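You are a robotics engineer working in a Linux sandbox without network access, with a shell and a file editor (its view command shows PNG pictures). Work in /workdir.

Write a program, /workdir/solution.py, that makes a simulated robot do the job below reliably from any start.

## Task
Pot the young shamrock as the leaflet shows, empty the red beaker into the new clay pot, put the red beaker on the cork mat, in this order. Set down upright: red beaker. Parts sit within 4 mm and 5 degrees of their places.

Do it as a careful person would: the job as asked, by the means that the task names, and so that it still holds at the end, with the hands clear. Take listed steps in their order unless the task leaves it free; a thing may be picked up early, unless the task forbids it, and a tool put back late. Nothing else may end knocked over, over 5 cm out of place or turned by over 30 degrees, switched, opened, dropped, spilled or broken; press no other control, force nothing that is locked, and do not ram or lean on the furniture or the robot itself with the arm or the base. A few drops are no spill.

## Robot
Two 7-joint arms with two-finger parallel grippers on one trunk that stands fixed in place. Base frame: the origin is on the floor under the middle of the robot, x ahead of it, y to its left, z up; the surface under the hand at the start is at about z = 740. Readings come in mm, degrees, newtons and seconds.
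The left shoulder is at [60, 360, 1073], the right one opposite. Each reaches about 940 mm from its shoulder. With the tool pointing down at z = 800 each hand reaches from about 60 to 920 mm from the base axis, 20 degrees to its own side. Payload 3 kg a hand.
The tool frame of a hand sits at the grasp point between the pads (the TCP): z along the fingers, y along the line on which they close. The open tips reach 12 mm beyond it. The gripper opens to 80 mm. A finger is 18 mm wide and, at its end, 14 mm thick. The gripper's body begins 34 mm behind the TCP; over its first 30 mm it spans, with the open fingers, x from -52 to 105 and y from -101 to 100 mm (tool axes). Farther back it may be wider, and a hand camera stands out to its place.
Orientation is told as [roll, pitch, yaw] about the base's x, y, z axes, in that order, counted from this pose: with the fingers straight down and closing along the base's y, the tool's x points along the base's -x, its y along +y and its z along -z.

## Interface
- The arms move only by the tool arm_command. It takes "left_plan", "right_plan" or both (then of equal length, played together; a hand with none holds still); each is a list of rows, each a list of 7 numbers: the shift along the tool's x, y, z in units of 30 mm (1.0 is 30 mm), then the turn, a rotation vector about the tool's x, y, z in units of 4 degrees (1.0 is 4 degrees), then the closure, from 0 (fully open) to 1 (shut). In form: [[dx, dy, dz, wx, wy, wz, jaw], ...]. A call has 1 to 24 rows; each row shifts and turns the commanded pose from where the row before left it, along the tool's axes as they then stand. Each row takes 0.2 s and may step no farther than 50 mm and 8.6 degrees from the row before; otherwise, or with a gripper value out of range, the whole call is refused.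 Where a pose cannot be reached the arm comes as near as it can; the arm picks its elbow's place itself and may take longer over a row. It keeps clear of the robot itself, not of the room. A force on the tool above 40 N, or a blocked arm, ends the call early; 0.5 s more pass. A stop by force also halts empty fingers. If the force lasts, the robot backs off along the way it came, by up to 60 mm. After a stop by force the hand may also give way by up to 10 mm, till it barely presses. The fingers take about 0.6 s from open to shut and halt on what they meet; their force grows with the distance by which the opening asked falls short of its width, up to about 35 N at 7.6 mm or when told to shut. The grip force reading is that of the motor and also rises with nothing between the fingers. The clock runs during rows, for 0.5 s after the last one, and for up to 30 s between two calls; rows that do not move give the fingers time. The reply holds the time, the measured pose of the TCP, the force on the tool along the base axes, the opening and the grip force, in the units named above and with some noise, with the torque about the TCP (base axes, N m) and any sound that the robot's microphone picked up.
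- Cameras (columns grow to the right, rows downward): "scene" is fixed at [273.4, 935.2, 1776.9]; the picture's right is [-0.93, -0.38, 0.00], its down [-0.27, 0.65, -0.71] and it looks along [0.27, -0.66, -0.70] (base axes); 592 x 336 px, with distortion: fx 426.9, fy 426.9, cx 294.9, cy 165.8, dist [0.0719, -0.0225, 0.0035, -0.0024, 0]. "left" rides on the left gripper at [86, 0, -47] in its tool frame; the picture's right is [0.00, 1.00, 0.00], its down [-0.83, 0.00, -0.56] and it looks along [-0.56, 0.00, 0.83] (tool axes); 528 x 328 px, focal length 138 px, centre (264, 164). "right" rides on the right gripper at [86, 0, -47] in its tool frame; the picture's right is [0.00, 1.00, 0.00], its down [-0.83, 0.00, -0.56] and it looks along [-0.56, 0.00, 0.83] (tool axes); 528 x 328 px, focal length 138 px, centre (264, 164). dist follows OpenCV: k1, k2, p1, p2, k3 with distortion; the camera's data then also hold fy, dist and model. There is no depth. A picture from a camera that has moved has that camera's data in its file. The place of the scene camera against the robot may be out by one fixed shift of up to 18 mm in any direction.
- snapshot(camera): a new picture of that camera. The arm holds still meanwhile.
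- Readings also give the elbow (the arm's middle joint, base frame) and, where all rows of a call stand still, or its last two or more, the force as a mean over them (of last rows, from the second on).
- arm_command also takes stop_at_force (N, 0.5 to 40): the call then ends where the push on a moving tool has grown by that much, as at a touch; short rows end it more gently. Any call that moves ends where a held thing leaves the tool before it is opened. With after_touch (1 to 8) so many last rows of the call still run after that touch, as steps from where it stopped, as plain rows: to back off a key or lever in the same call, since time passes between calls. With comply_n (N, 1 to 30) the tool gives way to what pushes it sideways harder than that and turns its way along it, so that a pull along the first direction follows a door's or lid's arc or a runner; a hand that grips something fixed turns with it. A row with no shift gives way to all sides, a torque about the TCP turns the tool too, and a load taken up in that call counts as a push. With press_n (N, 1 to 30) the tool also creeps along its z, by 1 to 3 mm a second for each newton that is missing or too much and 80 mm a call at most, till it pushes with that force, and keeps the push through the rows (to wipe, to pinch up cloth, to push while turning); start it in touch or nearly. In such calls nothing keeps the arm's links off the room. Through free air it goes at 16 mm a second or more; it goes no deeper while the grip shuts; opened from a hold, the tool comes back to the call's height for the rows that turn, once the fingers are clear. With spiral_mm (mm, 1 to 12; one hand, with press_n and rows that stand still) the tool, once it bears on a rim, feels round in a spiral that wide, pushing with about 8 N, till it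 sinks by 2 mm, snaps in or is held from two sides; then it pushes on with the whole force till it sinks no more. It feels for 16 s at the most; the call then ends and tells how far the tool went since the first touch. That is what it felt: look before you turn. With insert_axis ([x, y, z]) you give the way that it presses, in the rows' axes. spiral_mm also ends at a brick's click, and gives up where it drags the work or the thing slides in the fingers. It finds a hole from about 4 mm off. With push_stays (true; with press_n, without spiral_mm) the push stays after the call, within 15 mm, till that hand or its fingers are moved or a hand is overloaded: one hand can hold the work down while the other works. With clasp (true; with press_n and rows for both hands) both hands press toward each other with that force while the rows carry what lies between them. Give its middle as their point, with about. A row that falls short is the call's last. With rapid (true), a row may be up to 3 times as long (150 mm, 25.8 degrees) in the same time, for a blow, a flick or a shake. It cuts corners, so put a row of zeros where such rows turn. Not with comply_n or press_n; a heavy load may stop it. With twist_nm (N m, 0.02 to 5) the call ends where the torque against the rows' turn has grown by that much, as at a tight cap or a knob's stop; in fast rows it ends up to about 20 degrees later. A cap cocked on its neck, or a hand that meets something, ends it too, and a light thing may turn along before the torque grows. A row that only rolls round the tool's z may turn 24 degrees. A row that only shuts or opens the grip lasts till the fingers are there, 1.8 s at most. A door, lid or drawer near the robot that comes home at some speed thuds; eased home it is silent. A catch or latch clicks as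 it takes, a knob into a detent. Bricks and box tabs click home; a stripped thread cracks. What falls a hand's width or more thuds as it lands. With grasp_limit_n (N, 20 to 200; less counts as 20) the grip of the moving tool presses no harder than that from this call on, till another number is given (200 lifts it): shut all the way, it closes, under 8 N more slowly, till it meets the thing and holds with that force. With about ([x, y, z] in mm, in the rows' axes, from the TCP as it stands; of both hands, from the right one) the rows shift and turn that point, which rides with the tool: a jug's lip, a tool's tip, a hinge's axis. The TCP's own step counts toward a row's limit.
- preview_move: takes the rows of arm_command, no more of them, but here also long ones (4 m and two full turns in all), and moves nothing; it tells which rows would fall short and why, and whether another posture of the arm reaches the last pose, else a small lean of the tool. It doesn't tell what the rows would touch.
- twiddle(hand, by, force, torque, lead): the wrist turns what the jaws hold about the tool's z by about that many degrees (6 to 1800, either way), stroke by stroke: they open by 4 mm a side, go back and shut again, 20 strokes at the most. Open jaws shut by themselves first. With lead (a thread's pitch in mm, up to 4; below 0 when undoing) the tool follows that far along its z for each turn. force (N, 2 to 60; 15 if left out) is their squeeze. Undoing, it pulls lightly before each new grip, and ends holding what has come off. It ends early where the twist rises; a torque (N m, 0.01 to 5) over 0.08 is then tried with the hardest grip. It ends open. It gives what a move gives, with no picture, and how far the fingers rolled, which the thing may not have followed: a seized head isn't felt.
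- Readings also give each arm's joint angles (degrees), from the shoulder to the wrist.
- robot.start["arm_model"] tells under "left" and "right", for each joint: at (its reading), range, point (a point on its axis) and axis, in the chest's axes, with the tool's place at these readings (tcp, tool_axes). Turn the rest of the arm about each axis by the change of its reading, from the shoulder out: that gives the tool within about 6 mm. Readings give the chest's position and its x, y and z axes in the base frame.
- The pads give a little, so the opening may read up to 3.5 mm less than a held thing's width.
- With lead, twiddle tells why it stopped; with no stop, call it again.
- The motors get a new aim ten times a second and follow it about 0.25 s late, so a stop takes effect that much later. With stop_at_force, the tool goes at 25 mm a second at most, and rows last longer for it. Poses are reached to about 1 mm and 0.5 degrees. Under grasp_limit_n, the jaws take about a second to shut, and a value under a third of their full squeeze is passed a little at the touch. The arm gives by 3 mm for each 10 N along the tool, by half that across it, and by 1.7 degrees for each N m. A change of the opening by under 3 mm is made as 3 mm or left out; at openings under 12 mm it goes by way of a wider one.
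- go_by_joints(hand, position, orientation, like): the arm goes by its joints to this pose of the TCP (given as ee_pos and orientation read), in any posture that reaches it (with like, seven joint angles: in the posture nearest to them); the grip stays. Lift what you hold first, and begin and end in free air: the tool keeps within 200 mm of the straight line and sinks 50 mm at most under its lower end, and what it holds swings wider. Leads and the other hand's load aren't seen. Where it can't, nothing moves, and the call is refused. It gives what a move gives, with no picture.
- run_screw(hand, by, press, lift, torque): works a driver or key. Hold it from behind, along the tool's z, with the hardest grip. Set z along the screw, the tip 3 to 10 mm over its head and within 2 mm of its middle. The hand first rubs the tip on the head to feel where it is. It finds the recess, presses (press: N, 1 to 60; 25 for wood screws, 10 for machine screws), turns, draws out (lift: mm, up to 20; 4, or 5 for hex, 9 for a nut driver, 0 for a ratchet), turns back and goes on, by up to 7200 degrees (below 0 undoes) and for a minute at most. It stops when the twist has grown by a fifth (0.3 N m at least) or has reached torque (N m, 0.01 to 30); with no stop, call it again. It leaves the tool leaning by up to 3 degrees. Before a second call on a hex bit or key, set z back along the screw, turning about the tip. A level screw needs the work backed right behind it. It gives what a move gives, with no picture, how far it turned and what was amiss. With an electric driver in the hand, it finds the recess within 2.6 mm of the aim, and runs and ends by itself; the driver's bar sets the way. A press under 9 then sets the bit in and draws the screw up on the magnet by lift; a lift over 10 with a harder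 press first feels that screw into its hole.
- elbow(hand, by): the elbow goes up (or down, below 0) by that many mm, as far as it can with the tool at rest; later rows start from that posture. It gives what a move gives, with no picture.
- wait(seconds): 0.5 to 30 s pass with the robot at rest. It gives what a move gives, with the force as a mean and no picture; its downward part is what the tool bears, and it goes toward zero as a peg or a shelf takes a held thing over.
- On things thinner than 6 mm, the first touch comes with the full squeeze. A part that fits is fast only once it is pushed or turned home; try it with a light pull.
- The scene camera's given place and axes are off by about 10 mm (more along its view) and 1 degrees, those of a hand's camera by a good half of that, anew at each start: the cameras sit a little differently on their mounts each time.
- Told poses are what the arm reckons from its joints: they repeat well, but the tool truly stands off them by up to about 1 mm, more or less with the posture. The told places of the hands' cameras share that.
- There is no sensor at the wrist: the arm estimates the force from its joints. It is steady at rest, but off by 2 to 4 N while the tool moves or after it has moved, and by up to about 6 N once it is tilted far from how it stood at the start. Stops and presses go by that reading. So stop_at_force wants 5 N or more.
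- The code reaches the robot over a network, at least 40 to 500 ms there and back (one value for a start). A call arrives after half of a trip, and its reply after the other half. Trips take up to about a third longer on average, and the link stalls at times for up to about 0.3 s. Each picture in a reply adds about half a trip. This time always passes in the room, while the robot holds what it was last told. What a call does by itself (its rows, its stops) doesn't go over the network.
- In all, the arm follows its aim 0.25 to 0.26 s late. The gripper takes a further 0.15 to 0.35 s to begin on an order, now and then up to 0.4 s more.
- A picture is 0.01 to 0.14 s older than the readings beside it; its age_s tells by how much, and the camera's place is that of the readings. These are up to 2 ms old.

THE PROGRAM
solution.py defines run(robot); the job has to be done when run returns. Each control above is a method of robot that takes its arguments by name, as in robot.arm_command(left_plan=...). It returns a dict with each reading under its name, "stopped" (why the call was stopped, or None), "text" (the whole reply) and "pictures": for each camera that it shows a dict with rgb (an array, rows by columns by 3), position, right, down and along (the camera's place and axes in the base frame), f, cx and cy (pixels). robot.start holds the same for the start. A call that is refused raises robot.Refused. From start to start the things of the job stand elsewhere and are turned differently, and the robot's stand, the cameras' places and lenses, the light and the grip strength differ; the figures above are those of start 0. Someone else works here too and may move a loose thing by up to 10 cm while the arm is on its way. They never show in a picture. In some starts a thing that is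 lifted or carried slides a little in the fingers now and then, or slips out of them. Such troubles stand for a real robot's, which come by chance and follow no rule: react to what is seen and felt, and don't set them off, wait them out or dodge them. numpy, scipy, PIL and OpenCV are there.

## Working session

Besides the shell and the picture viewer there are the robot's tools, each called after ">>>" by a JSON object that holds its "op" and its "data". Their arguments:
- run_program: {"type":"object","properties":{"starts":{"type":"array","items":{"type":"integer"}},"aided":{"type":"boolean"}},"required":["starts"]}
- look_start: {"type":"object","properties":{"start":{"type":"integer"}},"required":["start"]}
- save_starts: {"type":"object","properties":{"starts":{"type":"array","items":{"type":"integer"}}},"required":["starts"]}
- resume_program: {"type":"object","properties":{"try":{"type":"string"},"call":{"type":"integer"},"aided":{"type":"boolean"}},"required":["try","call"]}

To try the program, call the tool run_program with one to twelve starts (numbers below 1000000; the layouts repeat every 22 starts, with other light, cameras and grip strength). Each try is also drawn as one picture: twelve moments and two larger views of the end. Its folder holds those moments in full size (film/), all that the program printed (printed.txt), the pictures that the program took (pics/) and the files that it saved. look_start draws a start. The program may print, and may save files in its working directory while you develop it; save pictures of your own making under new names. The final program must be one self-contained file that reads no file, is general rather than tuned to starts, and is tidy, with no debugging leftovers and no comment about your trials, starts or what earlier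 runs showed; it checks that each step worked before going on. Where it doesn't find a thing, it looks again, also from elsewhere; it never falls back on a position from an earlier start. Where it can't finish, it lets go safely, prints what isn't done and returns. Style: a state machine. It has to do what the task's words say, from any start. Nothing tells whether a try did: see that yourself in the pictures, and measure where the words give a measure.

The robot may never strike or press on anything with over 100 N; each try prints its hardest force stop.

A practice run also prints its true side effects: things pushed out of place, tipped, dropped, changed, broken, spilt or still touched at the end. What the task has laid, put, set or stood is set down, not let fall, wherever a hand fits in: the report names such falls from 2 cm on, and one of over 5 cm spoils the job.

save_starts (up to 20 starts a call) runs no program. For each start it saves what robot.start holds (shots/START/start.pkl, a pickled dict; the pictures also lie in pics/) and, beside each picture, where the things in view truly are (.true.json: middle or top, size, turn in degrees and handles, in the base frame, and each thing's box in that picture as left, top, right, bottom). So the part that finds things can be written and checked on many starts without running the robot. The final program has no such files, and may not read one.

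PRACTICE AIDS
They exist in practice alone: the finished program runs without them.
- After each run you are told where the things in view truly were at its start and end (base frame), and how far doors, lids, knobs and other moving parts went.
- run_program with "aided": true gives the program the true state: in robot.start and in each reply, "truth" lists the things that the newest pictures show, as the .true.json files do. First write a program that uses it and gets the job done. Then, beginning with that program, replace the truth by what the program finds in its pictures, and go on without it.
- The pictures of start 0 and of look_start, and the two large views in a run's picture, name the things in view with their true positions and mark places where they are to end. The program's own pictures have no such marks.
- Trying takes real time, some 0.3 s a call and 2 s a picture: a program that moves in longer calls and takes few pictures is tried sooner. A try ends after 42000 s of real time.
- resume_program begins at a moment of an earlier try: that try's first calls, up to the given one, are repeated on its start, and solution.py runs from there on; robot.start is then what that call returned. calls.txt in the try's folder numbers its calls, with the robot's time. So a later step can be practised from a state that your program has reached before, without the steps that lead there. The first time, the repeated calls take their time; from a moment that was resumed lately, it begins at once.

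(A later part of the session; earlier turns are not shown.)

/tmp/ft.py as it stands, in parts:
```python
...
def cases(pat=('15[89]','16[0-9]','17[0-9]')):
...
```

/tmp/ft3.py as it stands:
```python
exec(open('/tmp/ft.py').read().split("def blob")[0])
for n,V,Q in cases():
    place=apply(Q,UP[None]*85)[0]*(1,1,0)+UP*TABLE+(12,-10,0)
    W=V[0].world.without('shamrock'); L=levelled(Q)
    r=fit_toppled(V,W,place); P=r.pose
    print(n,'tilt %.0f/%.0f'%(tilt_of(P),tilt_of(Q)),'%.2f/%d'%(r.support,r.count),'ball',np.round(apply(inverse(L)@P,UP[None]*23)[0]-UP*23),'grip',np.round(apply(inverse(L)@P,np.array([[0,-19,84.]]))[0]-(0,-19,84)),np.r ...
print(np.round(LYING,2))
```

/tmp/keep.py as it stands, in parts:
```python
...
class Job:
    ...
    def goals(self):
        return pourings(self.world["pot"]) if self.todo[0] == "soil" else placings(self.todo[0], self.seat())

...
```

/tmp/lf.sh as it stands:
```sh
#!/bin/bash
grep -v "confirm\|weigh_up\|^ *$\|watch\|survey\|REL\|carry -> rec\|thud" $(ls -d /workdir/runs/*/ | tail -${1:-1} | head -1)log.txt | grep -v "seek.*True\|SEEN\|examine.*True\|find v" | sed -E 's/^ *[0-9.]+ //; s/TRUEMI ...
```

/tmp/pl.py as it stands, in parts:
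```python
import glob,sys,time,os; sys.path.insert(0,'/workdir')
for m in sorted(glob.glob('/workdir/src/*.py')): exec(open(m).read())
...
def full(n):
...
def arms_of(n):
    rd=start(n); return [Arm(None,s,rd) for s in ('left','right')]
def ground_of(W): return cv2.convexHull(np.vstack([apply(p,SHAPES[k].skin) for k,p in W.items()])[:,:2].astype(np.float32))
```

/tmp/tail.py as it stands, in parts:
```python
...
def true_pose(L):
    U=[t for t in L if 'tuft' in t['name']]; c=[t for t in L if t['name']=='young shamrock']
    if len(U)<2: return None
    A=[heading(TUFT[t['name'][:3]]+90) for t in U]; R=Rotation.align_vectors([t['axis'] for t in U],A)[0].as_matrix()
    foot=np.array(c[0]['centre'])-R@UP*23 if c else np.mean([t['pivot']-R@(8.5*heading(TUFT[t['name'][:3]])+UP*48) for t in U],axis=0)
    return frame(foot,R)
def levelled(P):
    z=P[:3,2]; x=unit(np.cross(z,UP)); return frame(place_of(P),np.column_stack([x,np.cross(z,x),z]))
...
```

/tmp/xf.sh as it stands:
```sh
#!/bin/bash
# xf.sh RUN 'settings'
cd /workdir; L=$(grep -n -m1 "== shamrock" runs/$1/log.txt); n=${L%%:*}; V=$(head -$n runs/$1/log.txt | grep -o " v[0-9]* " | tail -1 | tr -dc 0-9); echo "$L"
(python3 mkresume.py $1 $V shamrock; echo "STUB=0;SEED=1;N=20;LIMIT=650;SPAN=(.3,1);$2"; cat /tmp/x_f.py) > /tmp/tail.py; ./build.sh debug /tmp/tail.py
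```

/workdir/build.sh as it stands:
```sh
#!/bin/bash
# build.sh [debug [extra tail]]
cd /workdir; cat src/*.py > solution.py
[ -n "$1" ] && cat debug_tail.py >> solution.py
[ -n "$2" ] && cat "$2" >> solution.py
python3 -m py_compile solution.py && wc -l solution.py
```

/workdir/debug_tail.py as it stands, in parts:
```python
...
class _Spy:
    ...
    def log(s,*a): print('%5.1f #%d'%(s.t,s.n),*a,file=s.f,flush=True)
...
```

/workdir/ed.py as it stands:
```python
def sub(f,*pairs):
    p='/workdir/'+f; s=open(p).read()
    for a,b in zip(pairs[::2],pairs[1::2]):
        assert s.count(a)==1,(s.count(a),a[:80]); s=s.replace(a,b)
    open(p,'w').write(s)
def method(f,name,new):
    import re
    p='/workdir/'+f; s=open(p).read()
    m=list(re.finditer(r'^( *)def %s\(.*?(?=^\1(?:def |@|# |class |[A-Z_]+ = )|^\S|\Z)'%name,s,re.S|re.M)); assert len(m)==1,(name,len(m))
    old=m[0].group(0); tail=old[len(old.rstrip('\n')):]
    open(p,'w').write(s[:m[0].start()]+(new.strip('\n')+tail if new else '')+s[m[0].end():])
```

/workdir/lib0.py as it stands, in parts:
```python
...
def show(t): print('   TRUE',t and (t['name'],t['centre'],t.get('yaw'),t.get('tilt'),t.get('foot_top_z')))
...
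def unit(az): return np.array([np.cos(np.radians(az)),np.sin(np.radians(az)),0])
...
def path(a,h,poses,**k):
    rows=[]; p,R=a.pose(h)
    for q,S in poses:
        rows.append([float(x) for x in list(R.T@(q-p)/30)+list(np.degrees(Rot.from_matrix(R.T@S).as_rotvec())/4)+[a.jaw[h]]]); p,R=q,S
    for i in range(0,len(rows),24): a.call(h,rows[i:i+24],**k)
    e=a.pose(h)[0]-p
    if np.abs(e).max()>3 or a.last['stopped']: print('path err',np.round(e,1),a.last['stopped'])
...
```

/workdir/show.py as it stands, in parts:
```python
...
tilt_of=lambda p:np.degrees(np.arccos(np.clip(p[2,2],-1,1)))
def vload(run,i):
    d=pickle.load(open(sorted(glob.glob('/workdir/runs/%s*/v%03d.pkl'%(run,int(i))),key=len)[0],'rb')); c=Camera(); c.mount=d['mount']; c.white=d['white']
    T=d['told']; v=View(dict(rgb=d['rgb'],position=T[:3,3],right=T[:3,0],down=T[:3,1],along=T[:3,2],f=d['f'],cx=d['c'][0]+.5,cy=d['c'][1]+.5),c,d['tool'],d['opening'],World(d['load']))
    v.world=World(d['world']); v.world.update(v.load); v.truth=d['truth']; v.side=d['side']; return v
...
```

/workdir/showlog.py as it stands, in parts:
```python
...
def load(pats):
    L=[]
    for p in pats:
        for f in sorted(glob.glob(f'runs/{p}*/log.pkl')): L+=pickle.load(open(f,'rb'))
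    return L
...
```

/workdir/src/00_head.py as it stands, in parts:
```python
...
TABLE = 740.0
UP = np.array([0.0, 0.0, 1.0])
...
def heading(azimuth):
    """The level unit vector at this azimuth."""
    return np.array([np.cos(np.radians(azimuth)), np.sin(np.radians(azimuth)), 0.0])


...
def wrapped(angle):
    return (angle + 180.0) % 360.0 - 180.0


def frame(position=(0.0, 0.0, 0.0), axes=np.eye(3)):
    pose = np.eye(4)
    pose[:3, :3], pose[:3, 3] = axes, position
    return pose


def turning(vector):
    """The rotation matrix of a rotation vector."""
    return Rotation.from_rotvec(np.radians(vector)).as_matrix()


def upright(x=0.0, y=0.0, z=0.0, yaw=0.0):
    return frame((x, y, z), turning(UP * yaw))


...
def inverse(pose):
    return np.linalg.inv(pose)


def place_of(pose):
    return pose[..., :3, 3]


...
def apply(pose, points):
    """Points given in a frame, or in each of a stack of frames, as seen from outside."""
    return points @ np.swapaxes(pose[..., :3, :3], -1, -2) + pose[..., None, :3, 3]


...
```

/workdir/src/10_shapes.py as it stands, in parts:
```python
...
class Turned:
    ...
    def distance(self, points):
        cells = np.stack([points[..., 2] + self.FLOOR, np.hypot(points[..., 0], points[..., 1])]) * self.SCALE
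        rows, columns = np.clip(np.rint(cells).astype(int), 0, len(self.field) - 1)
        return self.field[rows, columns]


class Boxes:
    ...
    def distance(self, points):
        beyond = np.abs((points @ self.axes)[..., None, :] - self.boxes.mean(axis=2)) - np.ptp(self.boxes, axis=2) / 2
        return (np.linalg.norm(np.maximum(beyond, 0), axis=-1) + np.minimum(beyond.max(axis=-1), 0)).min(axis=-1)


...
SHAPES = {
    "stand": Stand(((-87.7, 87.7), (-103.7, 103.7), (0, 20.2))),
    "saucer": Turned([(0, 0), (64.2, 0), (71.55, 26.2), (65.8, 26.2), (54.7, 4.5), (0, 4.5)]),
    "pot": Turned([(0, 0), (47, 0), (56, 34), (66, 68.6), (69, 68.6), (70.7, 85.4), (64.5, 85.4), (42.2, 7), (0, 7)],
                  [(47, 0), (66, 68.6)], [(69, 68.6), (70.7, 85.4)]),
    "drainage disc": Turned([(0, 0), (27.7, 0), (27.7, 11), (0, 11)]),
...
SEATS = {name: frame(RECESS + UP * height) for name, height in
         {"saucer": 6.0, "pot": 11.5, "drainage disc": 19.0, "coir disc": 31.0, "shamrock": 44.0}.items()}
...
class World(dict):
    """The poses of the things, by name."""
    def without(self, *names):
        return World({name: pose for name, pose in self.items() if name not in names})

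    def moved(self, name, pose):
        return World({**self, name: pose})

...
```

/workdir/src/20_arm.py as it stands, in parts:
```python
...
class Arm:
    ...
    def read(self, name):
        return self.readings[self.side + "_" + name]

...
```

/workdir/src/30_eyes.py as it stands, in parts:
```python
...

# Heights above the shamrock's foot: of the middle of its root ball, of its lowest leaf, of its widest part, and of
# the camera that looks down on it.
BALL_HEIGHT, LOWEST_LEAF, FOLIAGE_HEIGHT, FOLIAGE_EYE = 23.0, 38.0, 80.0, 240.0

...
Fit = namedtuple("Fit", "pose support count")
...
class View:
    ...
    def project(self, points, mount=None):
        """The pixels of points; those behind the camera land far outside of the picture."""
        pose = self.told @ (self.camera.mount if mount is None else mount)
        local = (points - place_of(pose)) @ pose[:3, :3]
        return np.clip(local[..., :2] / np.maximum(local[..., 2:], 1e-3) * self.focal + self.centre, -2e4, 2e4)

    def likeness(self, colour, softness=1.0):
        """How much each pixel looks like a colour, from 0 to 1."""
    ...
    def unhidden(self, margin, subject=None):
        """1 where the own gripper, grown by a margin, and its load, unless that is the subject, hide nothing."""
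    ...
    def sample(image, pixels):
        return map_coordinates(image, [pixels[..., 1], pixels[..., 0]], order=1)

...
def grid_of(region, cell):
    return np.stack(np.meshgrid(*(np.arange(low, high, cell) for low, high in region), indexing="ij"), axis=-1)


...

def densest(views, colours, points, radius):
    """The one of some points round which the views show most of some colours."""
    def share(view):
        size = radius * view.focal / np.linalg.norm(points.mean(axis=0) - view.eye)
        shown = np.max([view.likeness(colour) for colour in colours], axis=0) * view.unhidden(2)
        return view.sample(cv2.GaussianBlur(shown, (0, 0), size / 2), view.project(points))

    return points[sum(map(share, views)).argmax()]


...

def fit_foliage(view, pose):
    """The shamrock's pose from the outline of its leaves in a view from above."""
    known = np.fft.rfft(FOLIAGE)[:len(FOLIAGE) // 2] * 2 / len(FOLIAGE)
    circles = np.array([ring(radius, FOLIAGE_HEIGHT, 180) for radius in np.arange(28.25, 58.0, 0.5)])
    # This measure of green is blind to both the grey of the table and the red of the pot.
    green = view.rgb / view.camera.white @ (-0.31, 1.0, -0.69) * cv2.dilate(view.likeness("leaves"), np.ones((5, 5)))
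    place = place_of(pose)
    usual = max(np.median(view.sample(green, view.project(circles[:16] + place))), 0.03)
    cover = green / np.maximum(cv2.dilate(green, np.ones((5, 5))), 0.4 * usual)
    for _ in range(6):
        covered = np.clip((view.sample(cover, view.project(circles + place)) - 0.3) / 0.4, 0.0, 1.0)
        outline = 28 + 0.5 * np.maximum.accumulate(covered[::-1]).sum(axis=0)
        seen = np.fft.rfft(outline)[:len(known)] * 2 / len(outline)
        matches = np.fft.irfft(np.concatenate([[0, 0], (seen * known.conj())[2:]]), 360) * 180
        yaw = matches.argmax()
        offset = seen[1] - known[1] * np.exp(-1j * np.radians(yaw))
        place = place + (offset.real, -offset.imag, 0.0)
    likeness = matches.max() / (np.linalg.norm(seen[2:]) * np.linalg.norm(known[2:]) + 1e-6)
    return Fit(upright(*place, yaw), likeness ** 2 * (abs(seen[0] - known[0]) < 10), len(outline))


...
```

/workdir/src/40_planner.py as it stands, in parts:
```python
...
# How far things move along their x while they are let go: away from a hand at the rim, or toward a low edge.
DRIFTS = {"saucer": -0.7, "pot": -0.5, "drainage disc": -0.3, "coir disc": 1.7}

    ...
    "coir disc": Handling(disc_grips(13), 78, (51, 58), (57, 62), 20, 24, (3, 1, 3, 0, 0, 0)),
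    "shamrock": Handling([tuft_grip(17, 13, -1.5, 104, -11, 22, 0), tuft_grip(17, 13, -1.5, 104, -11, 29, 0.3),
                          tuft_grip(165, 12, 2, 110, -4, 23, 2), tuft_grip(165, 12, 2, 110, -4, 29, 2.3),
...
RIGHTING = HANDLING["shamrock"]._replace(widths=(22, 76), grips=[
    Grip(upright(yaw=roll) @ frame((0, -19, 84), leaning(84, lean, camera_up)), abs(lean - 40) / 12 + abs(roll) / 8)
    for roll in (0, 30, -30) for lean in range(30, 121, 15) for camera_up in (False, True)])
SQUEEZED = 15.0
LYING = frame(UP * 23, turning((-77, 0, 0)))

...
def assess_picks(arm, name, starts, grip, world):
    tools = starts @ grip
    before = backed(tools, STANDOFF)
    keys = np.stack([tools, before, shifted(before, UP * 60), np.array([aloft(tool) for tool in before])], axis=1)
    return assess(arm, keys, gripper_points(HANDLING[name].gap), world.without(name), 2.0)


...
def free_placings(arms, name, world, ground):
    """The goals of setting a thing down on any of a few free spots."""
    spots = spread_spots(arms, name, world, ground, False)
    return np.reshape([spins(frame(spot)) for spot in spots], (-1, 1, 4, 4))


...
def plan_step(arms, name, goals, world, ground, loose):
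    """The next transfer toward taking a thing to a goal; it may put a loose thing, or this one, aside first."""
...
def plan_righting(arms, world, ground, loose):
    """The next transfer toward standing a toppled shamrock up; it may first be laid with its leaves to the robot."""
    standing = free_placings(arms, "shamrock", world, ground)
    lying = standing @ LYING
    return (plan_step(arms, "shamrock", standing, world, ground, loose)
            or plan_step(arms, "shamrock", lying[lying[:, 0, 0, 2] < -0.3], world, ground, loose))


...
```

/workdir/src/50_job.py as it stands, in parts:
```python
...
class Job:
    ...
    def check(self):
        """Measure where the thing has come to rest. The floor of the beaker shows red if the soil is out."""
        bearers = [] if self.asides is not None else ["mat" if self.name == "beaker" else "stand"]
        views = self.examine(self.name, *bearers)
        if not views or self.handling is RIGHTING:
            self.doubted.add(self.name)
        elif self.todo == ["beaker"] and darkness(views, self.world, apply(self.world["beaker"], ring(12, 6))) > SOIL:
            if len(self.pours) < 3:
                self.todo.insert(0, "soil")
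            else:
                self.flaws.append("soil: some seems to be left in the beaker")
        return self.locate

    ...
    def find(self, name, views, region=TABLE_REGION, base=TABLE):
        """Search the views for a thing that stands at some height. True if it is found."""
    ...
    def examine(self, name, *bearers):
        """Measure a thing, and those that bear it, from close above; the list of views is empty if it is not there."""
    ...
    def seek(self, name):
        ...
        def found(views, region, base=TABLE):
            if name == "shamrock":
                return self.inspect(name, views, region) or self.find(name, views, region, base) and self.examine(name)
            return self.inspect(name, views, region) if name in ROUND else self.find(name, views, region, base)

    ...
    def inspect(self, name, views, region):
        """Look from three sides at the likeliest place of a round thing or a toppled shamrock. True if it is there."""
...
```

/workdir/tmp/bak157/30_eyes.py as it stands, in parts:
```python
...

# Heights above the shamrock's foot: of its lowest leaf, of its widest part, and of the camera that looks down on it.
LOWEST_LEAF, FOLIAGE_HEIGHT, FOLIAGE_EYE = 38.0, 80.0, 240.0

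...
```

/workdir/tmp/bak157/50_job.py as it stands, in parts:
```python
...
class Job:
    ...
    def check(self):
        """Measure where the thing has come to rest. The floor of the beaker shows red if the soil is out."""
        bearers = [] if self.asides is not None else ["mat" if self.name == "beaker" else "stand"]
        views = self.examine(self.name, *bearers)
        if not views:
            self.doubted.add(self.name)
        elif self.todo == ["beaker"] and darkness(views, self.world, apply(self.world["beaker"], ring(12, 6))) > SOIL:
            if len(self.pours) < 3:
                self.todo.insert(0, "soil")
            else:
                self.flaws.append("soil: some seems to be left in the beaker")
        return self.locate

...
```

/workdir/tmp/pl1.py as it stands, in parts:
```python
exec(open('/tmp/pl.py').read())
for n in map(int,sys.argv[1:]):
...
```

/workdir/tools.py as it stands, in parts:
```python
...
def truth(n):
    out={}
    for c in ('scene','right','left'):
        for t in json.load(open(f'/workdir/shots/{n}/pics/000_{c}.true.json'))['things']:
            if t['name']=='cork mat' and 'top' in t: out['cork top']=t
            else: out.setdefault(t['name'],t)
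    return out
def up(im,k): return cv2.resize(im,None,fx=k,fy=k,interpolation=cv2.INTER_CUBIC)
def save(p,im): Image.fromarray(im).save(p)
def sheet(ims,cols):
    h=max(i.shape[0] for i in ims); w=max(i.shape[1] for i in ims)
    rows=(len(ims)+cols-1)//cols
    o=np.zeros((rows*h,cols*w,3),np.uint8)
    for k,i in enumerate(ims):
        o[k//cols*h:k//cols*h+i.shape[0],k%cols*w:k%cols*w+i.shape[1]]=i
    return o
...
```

```bash
cd /workdir && cat > /tmp/e2.py <<'E'
import sys; sys.path.insert(0,'/workdir')
from ed import *
sub('src/40_planner.py','''    """The next transfer toward standing a toppled shamrock up; it may first be laid with its leaves to the robot."""
    standing = free_placings(arms, "shamrock", world, ground)
    lying = standing @ LYING
    return (plan_step(arms, "shamrock", standing, world, ground, loose)
            or plan_step(arms, "shamrock", lying[lying[:, 0, 0, 2] < -0.3], world, ground, loose))
''','''    """The next transfer toward standing a toppled shamrock up; it may first be laid where a good grip gets at it."""
    standing = free_placings(arms, "shamrock", world, ground)
    lying = standing @ LYING
    handy = np.any([np.isfinite(assess_picks(arm, "shamrock", lying[:, 0], grip.tool, world)[0])
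                    for arm, grip in product(arms, RIGHTING.grips) if grip.cost < 2], axis=0)
    return (plan_step(arms, "shamrock", standing, world, ground, loose)
            or plan_step(arms, "shamrock", lying[handy], world, ground, loose))
''')
sub('src/40_planner.py','LYING = frame(UP * 23, turning((-77, 0, 0)))','LYING = frame((0, -60, 23), turning((-77, 0, 0)))')
E
python3 /tmp/e2.py; cat > /tmp/cov.py <<'E'
exec(open('/tmp/pl.py').read())
import random
K='shamrock'
def lying(x,y,az): return upright(x,y,740,az-90)@LYING
arms=arms_of(0); rng=random.Random(int(sys.argv[1])); res=Counter()
for n in range(int(sys.argv[2]),22,2):
    W0=full(n); ground=ground_of(W0)
    W=World({**W0,**{k:W0['stand']@SEATS[k] for k in ('saucer','pot','drainage disc','coir disc')}})
    a,b=place_of(W0[K])[:2],place_of(W['pot'])[:2]; out=[]
    for i in range(4):
        for _ in range(200):
            p=a+(b-a)*rng.uniform(0,1)+heading(rng.uniform(0,360))[:2]*rng.uniform(20,110); az=rng.uniform(0,360); P=lying(*p,az)
            if W.without(K).distance(apply(P,SHAPES[K].skin),table=False).min()>0 and p[0]>560: break
        t0=time.time(); WW=W.moved(K,P); how='';
        for arm in arms: arm.daring=False
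        T=plan_righting(arms,WW,ground,['beaker'])
        if not T:
            for arm in arms: arm.daring=True
            T=plan_righting(arms,WW,ground,['beaker']); how='D'
        kind='NONE' if not T else T.name[:4] if T.name!=K else ('up' if T.goals[0,0,2,2]>.9 else 'lay')
        g=[np.allclose(g.tool,T.grip) for g in RIGHTING.grips].index(True) if T and T.name==K else None
        res[kind+how]+=1; out.append('%s%s(%d,%d,az%d pot%d) %s %.0fs'%(kind,how,*p,wrapped(az),np.linalg.norm(p-b),'' if g is None else 'r%dl%d'%(g//14,30+15*(g%14//2)),time.time()-t0))
    print(n,' | '.join(out),flush=True)
print(res)
E
(python3 /tmp/cov.py 1 0 > /tmp/c0.txt 2>&1 &  python3 /tmp/cov.py 2 1 > /tmp/c1.txt 2>&1; wait); cat /tmp/c0.txt /tmp/c1.txt
```

```text
0 up(797,-305,az91 pot238) r2l30 3s | up(837,-224,az155 pot158) r0l75 3s | up(636,-281,az137 pot277) r0l45 10s | up(732,-206,az79 pot161) r0l60 4s
2 up(722,-141,az-117 pot199) r0l45 5s | up(772,-246,az-146 pot294) r0l90 4s | up(698,-128,az2 pot196) r0l60 8s | up(852,-191,az71 pot249) r2l60 5s
4 up(748,-268,az-149 pot322) r0l60 4s | lay(775,-288,az29 pot348) r0l90 12s | up(831,-299,az89 pot376) r0l60 5s | up(703,-310,az25 pot359) r0l60 8s
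6 lay(895,-324,az75 pot217) r2l75 11s | beak(833,-313,az-106 pot179)  21s | up(857,-291,az-21 pot169) r0l90 6s | up(808,-322,az69 pot182) r0l60 6s
8 beak(852,-164,az179 pot212)  26s | beak(892,-184,az6 pot257)  7s | NONED(801,-22,az-78 pot150)  7s | up(837,-32,az-58 pot182) r1l60 4s
10 up(810,-290,az-48 pot194) r0l90 6s | up(802,-309,az86 pot214) r0l45 7s | up(788,-295,az-32 pot200) r0l75 7s | up(894,-254,az105 pot176) r2l90 5s
12 up(827,-206,az109 pot264) r0l45 5s | lay(817,-135,az26 pot196) r0l90 14s | up(788,-192,az-49 pot237) r0l90 5s | up(851,-125,az150 pot209) r0l45 4s
14 beak(812,-197,az-6 pot154)  12s | beak(828,-211,az-90 pot171)  21s | beak(867,-171,az-176 pot151)  8s | beak(788,-210,az-90 pot163)  17s
16 up(658,-232,az132 pot182) r0l30 12s | up(622,-178,az-75 pot189) r0l45 12s | up(580,-133,az35 pot223) r0l45 17s | up(623,-198,az143 pot195) r0l60 14s
18 up(563,-235,az-109 pot263) r0l45 7s | up(687,-331,az-39 pot156) r1l45 4s | up(572,-218,az17 pot256) r1l60 7s | beak(652,-163,az126 pot197)  30s
20 beak(818,-162,az15 pot190)  8s | beak(761,-129,az57 pot146)  8s | up(774,-171,az122 pot189) r0l45 4s | up(772,-145,az-166 pot163) r0l90 7s
Counter({'up': 30, 'beak': 10, 'lay': 3, 'NONED': 1})
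1 up(865,-206,az114 pot153) r0l75 3s | beak(866,-202,az-158 pot149)  5s | up(710,-218,az88 pot201) r0l45 6s | up(852,-227,az-101 pot172) r1l60 3s
3 up(649,-380,az-117 pot415) r0l45 7s | up(698,-391,az-97 pot416) r0l45 7s | up(668,-319,az56 pot351) r0l45 7s | up(666,-391,az15 pot421) r0l45 8s
5 up(595,-14,az20 pot253) r0l45 13s | up(644,20,az-131 pot219) r0l45 13s | up(632,-4,az-147 pot220) r0l45 13s | up(660,28,az78 pot208) r0l45 14s
7 up(921,-176,az-97 pot226) r1l45 4s | up(827,-177,az110 pot197) r0l45 6s | up(838,-178,az-154 pot199) r0l45 5s | up(832,-124,az179 pot145) r2l60 4s
9 lay(823,130,az-4 pot238) r0l90 19s | up(757,70,az-42 pot155) r1l60 5s | up(767,-5,az71 pot162) r0l30 3s | up(799,79,az-58 pot198) r1l60 5s
11 up(832,-223,az-126 pot162) r0l45 5s | up(702,-204,az27 pot192) r0l60 10s | up(803,-314,az131 pot254) r0l45 5s | up(733,-269,az117 pot230) r0l30 8s
13 up(856,-371,az-179 pot205) r2l45 3s | up(721,-366,az132 pot220) r0l30 10s | up(820,-333,az129 pot164) r0l60 6s | up(756,-337,az113 pot179) r0l45 9s
15 up(771,-238,az123 pot160) r0l75 7s | up(814,-256,az51 pot169) r0l75 6s | up(778,-240,az-58 pot160) r0l75 6s | up(759,-215,az-5 pot144) r1l75 4s
17 up(854,-174,az173 pot166) r2l60 4s | up(897,-175,az-171 pot189) r2l45 6s | up(795,-156,az171 pot133) r2l60 4s | up(834,-242,az-59 pot225) r1l45 8s
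19 beak(891,-255,az99 pot326)  8s | beak(901,-264,az112 pot338)  8s | up(826,-277,az-147 pot328) r2l45 3s | up(853,-251,az-136 pot309) r2l45 3s
21 upD(841,-258,az46 pot198) r0l75 13s | up(750,-355,az50 pot285) r0l75 6s | up(790,-349,az-18 pot278) r0l75 5s | up(727,-420,az-102 pot353) r0l45 8s
Counter({'up': 39, 'beak': 3, 'lay': 1, 'upD': 1})
```

```bash
cd /workdir
/tmp/xf.sh 156_start1044 'STUB=0;SEED=1;SPAN=(.3,1);N=20;LIMIT=700'
```

```text
98:425.7 #193 choose == shamrock: shamrock right grip0 cost3  (0s cpu)
2094 solution.py
```

>>> {"op": "resume_program", "data": {"try": "156_start1044", "call": 193, "aided": true}}

```text
start 1044: the program ran to its end; ended at 628 s after 114 calls; force stops 0; side effects: none; picture: runs/167_start1044/film.png
truly, at the start (base frame, mm): wooden pot stand middle [811.0, -81.0, 750.0], turned -161.0 degrees; yellow name label middle [648.0, -86.0, 769.0], turned -95.0 degrees; glazed saucer middle [614.0, 257.0, 753.0], turned -95.0 degrees; new clay pot middle [815.0, 276.0, 783.0], turned 168.0 degrees; drainage disc middle [599.0, 392.0, 746.0], turned 75.0 degrees; coir disc middle [842.0, 442.0, 747.0], turned 24.0 degrees; young shamrock middle [781.0, -320.0, 763.0], turned 138.0 degrees; red beaker middle [557.0, -79.0, 810.0], turned -76.0 degrees; cork mat top [616.0, -222.0, 745.0], turned -95.0 degrees; cork mat middle [616.0, -222.0, 743.0], turned -95.0 degrees; first young leaf tuft middle [755.0, -307.0, 830.0], turned to 0.0 degrees (shut -45.0, open 60.0); little label block middle [648.0, -86.0, 750.0], turned -95.0 degrees; second young leaf tuft middle [763.0, -341.0, 834.0], turned to 0.0 degrees (shut -45.0, open 60.0); fifth young leaf tuft middle [785.0, -293.0, 834.0], turned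 to 0.0 degrees (shut -45.0, open 60.0)
truly, at the end (base frame, mm): wooden pot stand middle [811.0, -81.0, 750.0], turned -161.0 degrees; yellow name label middle [648.0, -86.0, 769.0], turned -95.0 degrees; glazed saucer middle [818.0, -97.0, 759.0], turned -153.0 degrees; new clay pot middle [818.0, -95.0, 795.0], turned 68.0 degrees; young shamrock middle [811.0, -122.0, 812.0], turned 169.0 degrees; red beaker middle [557.0, -79.0, 810.0], turned -76.0 degrees; cork mat top [616.0, -222.0, 745.0], turned -95.0 degrees
truly, parts that move: first young leaf tuft turns from -45 (shut) to 60 (open) degrees: 0 at the start, -4.9 to 0 on the way, -1.1 at the end; second young leaf tuft turns from -45 (shut) to 60 (open) degrees: 0 at the start, -18 to 0 on the way, -3.2 at the end; fifth young leaf tuft turns from -45 (shut) to 60 (open) degrees: 0 at the start, -37.4 to 0 on the way, -4.1 at the end; fourth young leaf tuft turns from -45 (shut) to 60 (open) degrees: 0 at the start, -11.7 to 0.2 on the way, -11.7 at the end; third young leaf tuft turns from -45 (shut) to 60 (open) degrees: 0 at the start, -0.9 to 0 on the way, -0.9 at the end
Stopped: cannot find the shamrock
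shamrock: not done
label: not done
soil: not done
beaker: not done
```

```bash
/tmp/lf.sh
```

```text
#0 choose == S: S right grip0 cost3  
#15 grasp open 34.8 -> carry
#18 SLIP f0.39 from z859 went 31 [786.0, -265.0, 763.0] (83.5,149.8) z740 tilt0
#31 inspect v10 INSPECT S False s0.18/122 e(4.3,64.6,14.1 y25 t67/0) 
#33 choose == S: S right grip0 cost3  
#48 grasp open 32.0 -> carry
#51 SLIP f0.89 from z861 went 27 [811.0, -122.0, 812.0] (13.3,22.8) z774 tilt64
#67 inspect v21 INSPECT S False s0.50/135 e(-22.2,2.8,20.0 y159 t71/64) 
#79 inspect v24 INSPECT S False s0.51/131 e(-22.4,3.3,19.9 y160 t71/64) 
#112 inspect v37 INSPECT S False s0.49/121 e(-15.3,-3.3,23.9 y167 t73/64) 
#112 seek v37 S False e(5.6,26.4,-5.7 y0 t0/64) 
#114 END todo ['S', 'label', 'soil', 'soil', 'beaker'] [] sauc (-1.4,1.4) z746 tilt0 pot (-2.1,-0.5) z752 tilt0 drai (-2
```

```bash
cd /workdir && cat > /tmp/sv.py <<'E'
# sv.py run i j k ... : crops round the true plant with true (cyan) ball outline
import sys; exec(open('/tmp/ft.py').read().split("def cases")[0])
run=sys.argv[1]; ims=[]
for i in sys.argv[2:]:
    v=vload(run,i); raw=pickle.load(open(sorted(glob.glob('/workdir/runs/%s*/v%03d.pkl'%(run,int(i))))[0],'rb'))['raw']; Q=true_pose(raw)
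    c=np.array(v.truth['shamrock']['centre'],float); u=np.clip(v.project(c[None])[0],60,(468,268)).astype(int); k=4
    im=up(np.clip((v.rgb/255)**.7*255,0,255).astype(np.uint8),k).copy()
    for p,col in ((c,(0,255,255)),)+(((apply(Q,UP[None]*89)[0],(255,0,255)),) if Q is not None else ()):
        cv2.circle(im,tuple(np.rint((v.project(p[None])[0]+.5)*k).astype(int).tolist()),3,col,-1)
    ims.append(np.ascontiguousarray(im[(u[1]-60)*k:(u[1]+60)*k,(u[0]-60)*k:(u[0]+60)*k][::-1,::-1]))
save('/workdir/tmp/a.png',sheet(ims,3))
E
python3 /tmp/sv.py 167_ 19 20 21
```

```text
(no output)
```

View /workdir/tmp/a.png

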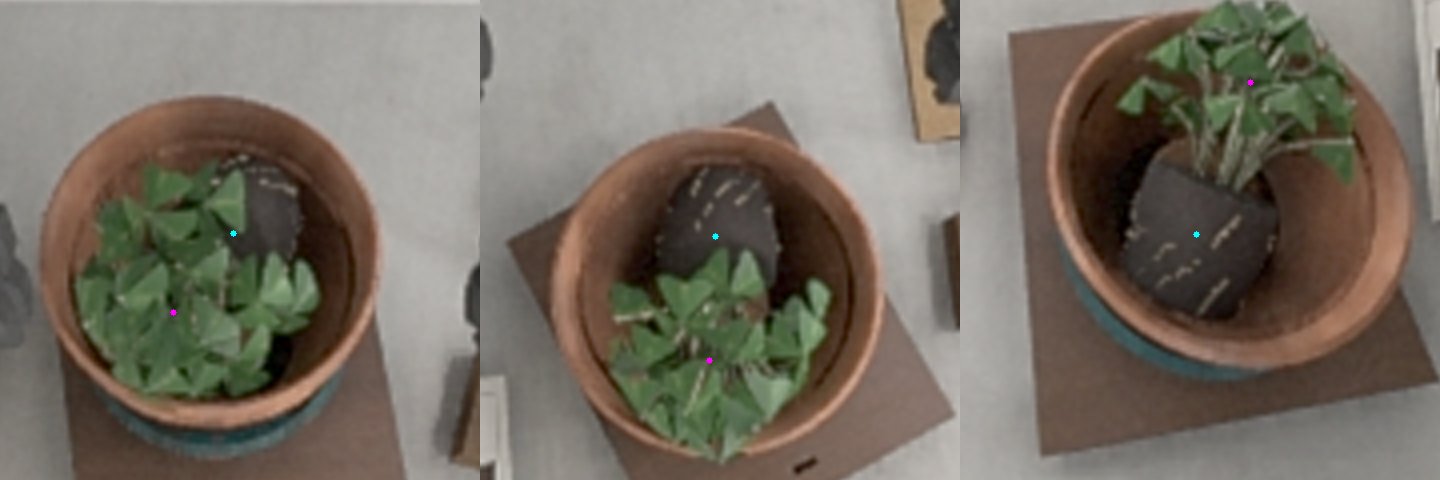

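```bash
cd /workdir && cat > /tmp/ft4.py <<'E'
exec(open('/tmp/ft.py').read().split("def blob")[0])
def cases2(pat=('16[7-9]','1[7-9][0-9]')):
    for p in pat:
        for f in sorted(glob.glob('/workdir/runs/%s_*/log.txt'%p)):
            run=f.split('/')[-2]
            for m in re.finditer(r'inspect v(\d+) INSPECT shamrock',open(f).read()):
                I=range(int(m[1])-2,int(m[1])+1); Q=None
                for i in I:
                    P=true_pose(pickle.load(open('/workdir/runs/%s/v%03d.pkl'%(run,i),'rb'))['raw']); Q=Q if P is None else P
                if Q is not None: yield run[:3]+':'+str(I[0]),[vload(run,i) for i in I],Q
def lev(Q): return levelled(Q) if Q[2,2]<.999 else Q
if __name__=='__main__':
  for n,V,Q in [*cases(('162','166')),*cases2()]:
    place=apply(Q,UP[None]*85)[0]*(1,1,0)+UP*TABLE+(12,-10,0)
    W=V[0].world.without('shamrock'); L=lev(Q); loc=lambda p:np.round(apply(inverse(L),p[None])[0]).astype(int)
    leaves=densest(V,["leaves"],place+grid_of([(-80,81),(-80,81),(20,170)],3.).reshape(-1,3),50); d=W.distance(leaves); l0=leaves
    leaves=leaves-UP*np.clip(d-43,0,10)
    balls=leaves+66*unit(grid_of([(-9.5,10)]*3,1.).reshape(-1,3)); un=np.abs(W.distance(balls)-25)
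    print(n[:12],'t%.0f'%tilt_of(Q),'leaves',loc(l0),'d%.0f'%d,'truedist %.0f'%W.distance(apply(Q,UP[None]*23))[0],[loc(densest(V,c,balls[un<un.min()+8],25)).tolist() for c in (['shamrock','black'],['shamrock'])])
E
python3 /tmp/ft4.py; python3 - <<'E'
import sys; sys.path.insert(0,'/workdir')
from show import *
ims=[]
for i in (19,20,21):
    v=vload('167_',i); c=np.array(v.truth['shamrock']['centre'],float); u=np.clip(v.project(c[None])[0],60,(468,268)).astype(int)
    m=np.dstack([v.likeness('shamrock'),v.likeness('leaves'),v.likeness('black')])[u[1]-60:u[1]+60,u[0]-60:u[0]+60][::-1,::-1]
    ims.append(up((m*255).astype(np.uint8),3))
save('/workdir/tmp/a.png',sheet(ims,3))
E
```

```text
162_start105 t77 leaves [ 3 -1 90] d44 truedist 28 [[2, -2, 24], [2, -2, 24]]
162_start105 t79 leaves [ 1 -1 88] d41 truedist 28 [[0, -5, 23], [0, -5, 23]]
162_start105 t77 leaves [  0 -13  91] d56 truedist 28 [[4, -4, 23], [4, -4, 23]]
162_start105 t76 leaves [ -3 -12  90] d56 truedist 28 [[-1, -5, 22], [-1, -5, 22]]
162_start105 t30 leaves [   5    4 -120] d20 truedist 60 [[60, 34, -99], [60, 34, -99]]
166_start104 t76 leaves [-2 -5 96] d47 truedist 28 [[0, -2, 29], [0, -2, 29]]
167:8 t0 leaves [ 2  1 74] d60 truedist 23 [[27, -54, 38], [27, -54, 38]]
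167:19 t64 leaves [ -3 -11  93] d37 truedist 29 [[-18, -17, 29], [-10, -19, 28]]
167:22 t64 leaves [ -3 -11  93] d37 truedist 29 [[-18, -17, 29], [-10, -19, 28]]
167:35 t64 leaves [ -3 -14  95] d38 truedist 29 [[-8, -24, 29], [-5, -26, 30]]
```

View /workdir/tmp/a.png

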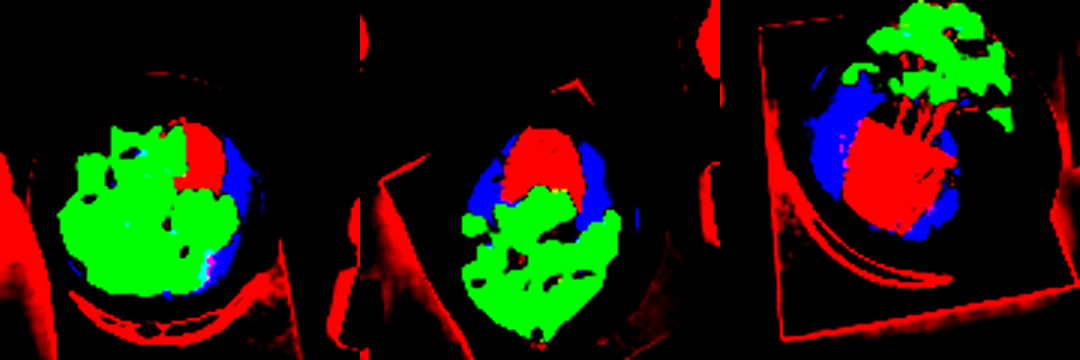

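```bash
cd /workdir && cat > /tmp/ft5.py <<'E'
exec(open('/tmp/ft4.py').read().split("if __name__")[0])
def shares(views,colour,points,radius):
    def share(view):
        size=radius*view.focal/np.linalg.norm(points.mean(axis=0)-view.eye)
        return view.sample(cv2.GaussianBlur(view.likeness(colour)*view.unhidden(2),(0,0),size/2),view.project(points))
    return np.array([share(v) for v in views])
for n,V,Q in [*cases(('162','166')),*cases2()]:
    place=apply(Q,UP[None]*85)[0]*(1,1,0)+UP*TABLE+(12,-10,0)
    W=V[0].world.without('shamrock'); L=lev(Q); loc=lambda p:np.round(apply(inverse(L),p[None])[0]).astype(int)
    G=place+grid_of([(-80,81),(-80,81),(20,170)],3.).reshape(-1,3); s=shares(V,'leaves',G,50).mean(0); leaves=G[s.argmax()]; d=W.distance(leaves,99); l0=leaves
    leaves=leaves-UP*np.clip(d-36,0,8)
    balls=leaves+66*unit(grid_of([(-14.5,15)]*3,1.).reshape(-1,3)); un=np.abs(W.distance(balls)-27); balls=balls[un<un.min()+5]
    b=shares(V,'shamrock',balls,25); g=shares(V,'leaves',balls,25)
    out=[]
    for w in (0,.7,1,1.3):
        k=(b+w*g).mean(0).argmax(); out.append('%s %.2f'%(loc(balls[k]),b[:,k].max()))
    k=(b/(1.1-np.minimum(1,1.2*g))).mean(0).argmax(); out.append('R%s %.2f'%(loc(balls[k]),b[:,k].max()))
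    ff=max(fit_foliage(V[1],upright(*l0[:2],z)).support for z in (740,784))
    print(n[:3]+n[-3:],'t%.0f'%tilt_of(Q),loc(leaves),'%.2f d%.0f'%(s.max(),d),*out,'fol %.2f'%ff)
E
python3 /tmp/ft5.py; grep "examine" runs/167*/log.txt | cut -c1-100
```

```text
1621:7 t77 [ 3  7 88] 0.57 d44 [ 5 -1 23] 0.91 [ 7  6 22] 0.90 [ 7  6 22] 0.90 [ 7  6 22] 0.90 R[ 7  6 22] 0.90 fol 0.00
162:30 t79 [ 1  4 88] 0.45 d41 [-1 -4 22] 0.95 [ 0  0 22] 0.96 [ 1  5 22] 0.96 [ 0  6 22] 0.96 R[ 0  6 22] 0.96 fol 0.00
162:47 t77 [ 0 -5 89] 0.47 d56 [ 1 -4 23] 0.89 [ 6 -3 24] 0.89 [ 5  1 24] 0.86 [ 8  7 25] 0.85 R[ 5  1 24] 0.86 fol 0.00
162:57 t76 [-3 -5 88] 0.48 d56 [ 0 -3 22] 0.83 [ 4 -2 23] 0.87 [ 5  4 23] 0.88 [ 7  6 24] 0.88 R[ 4  2 23] 0.87 fol 0.00
162:76 t30 [   5    4 -120] 0.46 d20 [ 60  35 -99] 0.56 [  66   25 -105] 0.45 [   9  -58 -142] 0.00 [   9  -58 -142] 0.00 R[  62   33 -101] 0.56 fol 0.00
1664:8 t76 [-2  3 94] 0.43 d47 [ 0 -3 28] 0.92 [ 0 -3 28] 0.92 [ 0 -3 28] 0.92 [ 0 -3 28] 0.92 R[ 0 -3 28] 0.92 fol 0.00
1677:8 t0 [ 2  1 66] 0.75 d74 [ 25 -55  41] 0.47 [-33 -34  22] 0.22 [-38 -28  22] 0.19 [-38 -28  22] 0.19 R[-46 -12  22] 0.08 fol 0.88
167:19 t64 [ -3 -11  93] 0.63 d37 [ -9 -19  28] 0.92 [ -5 -10  27] 0.93 [-2  0 28] 0.92 [-1 10 30] 0.89 R[ 0  8 30] 0.90 fol 0.11
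167:22 t64 [ -3 -11  93] 0.63 d37 [ -8 -16  27] 0.93 [ -5 -10  27] 0.94 [-2  0 28] 0.93 [-1 10 30] 0.90 R[ 0 10 30] 0.90 fol 0.12
167:35 t64 [ -3 -12  94] 0.64 d38 [ -5 -25  29] 0.92 [ -2 -11  28] 0.92 [-2  3 29] 0.90 [-2 11 32] 0.86 R[ 4  2 30] 0.86 fol 0.12
480.2 #33 examine v11 shamrock True 0.99 e(0.4,-0.3,0.0 y0) 
```

```bash
cd /workdir && python3 - <<'E'
import sys; sys.path.insert(0,'/workdir')
from ed import *
s=open('src/30_eyes.py').read()
a=s.index('def densest('); b=s.index('def fit_foliage(')
s=s[:a]+'''def shares(views, colour, points, radius):
    """For each view, how much of a colour it shows within about a radius of each point."""
    def share(view):
        size = radius * view.focal / np.linalg.norm(points.mean(axis=0) - view.eye)
        cloud = cv2.GaussianBlur(view.likeness(colour) * view.unhidden(2), (0, 0), size / 2)
        return view.sample(cloud, view.project(points))

    return np.array([share(view) for view in views])


def fit_toppled(views, world, place):
    """The pose of a shamrock that lies or leans near a place, from where its leaves and its root ball show."""
    points = place + grid_of([(-80, 81), (-80, 81), (20, 170)], 3.0).reshape(-1, 3)
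    green = shares(views, "leaves", points, 50).mean(axis=0)
    # The lowest leaves are lost in the shade, so the others seem too high.
    leaves = points[green.argmax()] - UP * 6
    # The ball rests on something, and may be hidden behind the leaves.
    balls = leaves + 66 * unit(grid_of([(-14.5, 15)] * 3, 1.0).reshape(-1, 3))
    unrest = np.abs(world.distance(balls) - SHAPES["shamrock"].hulls[0][:, 0].max())
    balls = balls[unrest < unrest.min() + 5]
    dark = shares(views, "shamrock", balls, 25)
    best = np.sum(dark + 0.9 * shares(views, "leaves", balls, 25), axis=0).argmax()
    axis = unit(leaves - balls[best])
    level = unit(np.cross(axis, UP))
    pose = frame(leaves - 89 * axis, np.column_stack([level, np.cross(axis, level), axis]))
    return Fit(pose, min(dark[:, best].max(), 2.5 * green.max()) * (axis[2] < 0.9), len(balls))


'''+s[b:]
s=s.replace('''SHAPES["shamrock"].hulls[0][:, 0].max())''','27)')
open('src/30_eyes.py','w').write(s)
sub('src/30_eyes.py','''# Heights above the shamrock's foot: of the middle of its root ball, of its lowest leaf, of its widest part, and of
# the camera that looks down on it.
BALL_HEIGHT, LOWEST_LEAF, FOLIAGE_HEIGHT, FOLIAGE_EYE = 23.0, 38.0, 80.0, 240.0''','''# Heights above the shamrock's foot: of its lowest leaf, of its widest part, and of the camera that looks down on it.
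LOWEST_LEAF, FOLIAGE_HEIGHT, FOLIAGE_EYE = 38.0, 80.0, 240.0''')
sub('src/50_job.py','''                return self.inspect(name, views, region) or self.find(name, views, region, base) and self.examine(name)
''','''                standing = self.find(name, views, region, base) and self.examine(name)
                return standing or base == TABLE and self.inspect(name, views, region)
''')
sub('src/50_job.py','''        if not views or self.handling is RIGHTING:
''','''        if not views:
''')
E
python3 /tmp/ft3.py | head -6; /tmp/xf.sh 156_start1044 'STUB=0;SEED=1;SPAN=(.3,1);N=20;LIMIT=800'
```

```text
162_start1051:7 tilt 77/77 0.90/2785 ball [ 7.  5. -0.] grip [ 4.  5. -0.] [ 0.   -0.97  0.23]
162_start1051:30 tilt 80/79 0.96/1572 ball [ 1.  5. -2.] grip [ 1.  5. -1.] [-0.   -0.98  0.18]
162_start1051:47 tilt 71/77 0.86/1912 ball [ 5. -1.  1.] grip [ 1. -7. -1.] [ 0.   -0.95  0.32]
162_start1051:57 tilt 70/76 0.88/1912 ball [5. 0. 1.] grip [-2. -6. -2.] [ 0.   -0.94  0.34]
162_start1051:76 tilt 97/30 0.31/1668 ball [  68.   20. -132.] grip [   8.   17. -192.] [ 0.   -0.99 -0.12]
166_start1044:8 tilt 79/76 0.92/2154 ball [ 1. -2.  5.] grip [-1.  1.  6.] [ 0.   -0.98  0.2 ]
98:425.7 #193 choose == shamrock: shamrock right grip0 cost3  (0s cpu)
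2094 solution.py
```

>>> {"op": "resume_program", "data": {"try": "156_start1044", "call": 193, "aided": true}}

```text
start 1044: the program ran to its end; ended at 1451 s after 530 calls; force stops 0; side effects: none; picture: runs/168_start1044/film.png
truly, at the start (base frame, mm): wooden pot stand middle [811.0, -81.0, 750.0], turned -161.0 degrees; yellow name label middle [648.0, -86.0, 769.0], turned -95.0 degrees; glazed saucer middle [614.0, 257.0, 753.0], turned -95.0 degrees; new clay pot middle [815.0, 276.0, 783.0], turned 168.0 degrees; drainage disc middle [599.0, 392.0, 746.0], turned 75.0 degrees; coir disc middle [842.0, 442.0, 747.0], turned 24.0 degrees; young shamrock middle [781.0, -320.0, 763.0], turned 138.0 degrees; red beaker middle [557.0, -79.0, 810.0], turned -76.0 degrees; cork mat top [616.0, -222.0, 745.0], turned -95.0 degrees; cork mat middle [616.0, -222.0, 743.0], turned -95.0 degrees; first young leaf tuft middle [755.0, -307.0, 830.0], turned to 0.0 degrees (shut -45.0, open 60.0); little label block middle [648.0, -86.0, 750.0], turned -95.0 degrees; second young leaf tuft middle [763.0, -341.0, 834.0], turned to 0.0 degrees (shut -45.0, open 60.0); fifth young leaf tuft middle [785.0, -293.0, 834.0], turned to 0.0 degrees (shut -45.0, open 60.0)
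truly, at the end (base frame, mm): wooden pot stand middle [811.0, -81.0, 750.0], turned -161.0 degrees; yellow name label middle [648.0, -86.0, 769.0], turned -95.0 degrees; glazed saucer middle [818.0, -97.0, 759.0], turned -153.0 degrees; new clay pot middle [811.0, -102.0, 795.0], turned 62.0 degrees; drainage disc middle [811.0, -99.0, 765.0], turned 30.0 degrees; coir disc middle [816.0, -85.0, 777.0], turned 82.0 degrees; young shamrock middle [598.0, 59.0, 763.0], turned -122.0 degrees; red beaker middle [565.0, -107.0, 810.0], turned -79.0 degrees; cork mat top [615.0, -222.0, 745.0], turned -95.0 degrees
truly, parts that move: first young leaf tuft turns from -45 (shut) to 60 (open) degrees: 0 at the start, -16.7 to 2.2 on the way, -0.6 at the end; second young leaf tuft turns from -45 (shut) to 60 (open) degrees: 0 at the start, -38.6 to 1.2 on the way, 0.3 at the end; fifth young leaf tuft turns from -45 (shut) to 60 (open) degrees: 0 at the start, -41.1 to 1 on the way, 0.7 at the end; fourth young leaf tuft turns from -45 (shut) to 60 (open) degrees: 0 at the start, -27.6 to 2.2 on the way, 0.1 at the end; third young leaf tuft turns from -45 (shut) to 60 (open) degrees: 0 at the start, -45 to 3.8 on the way, 0.7 at the end
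```

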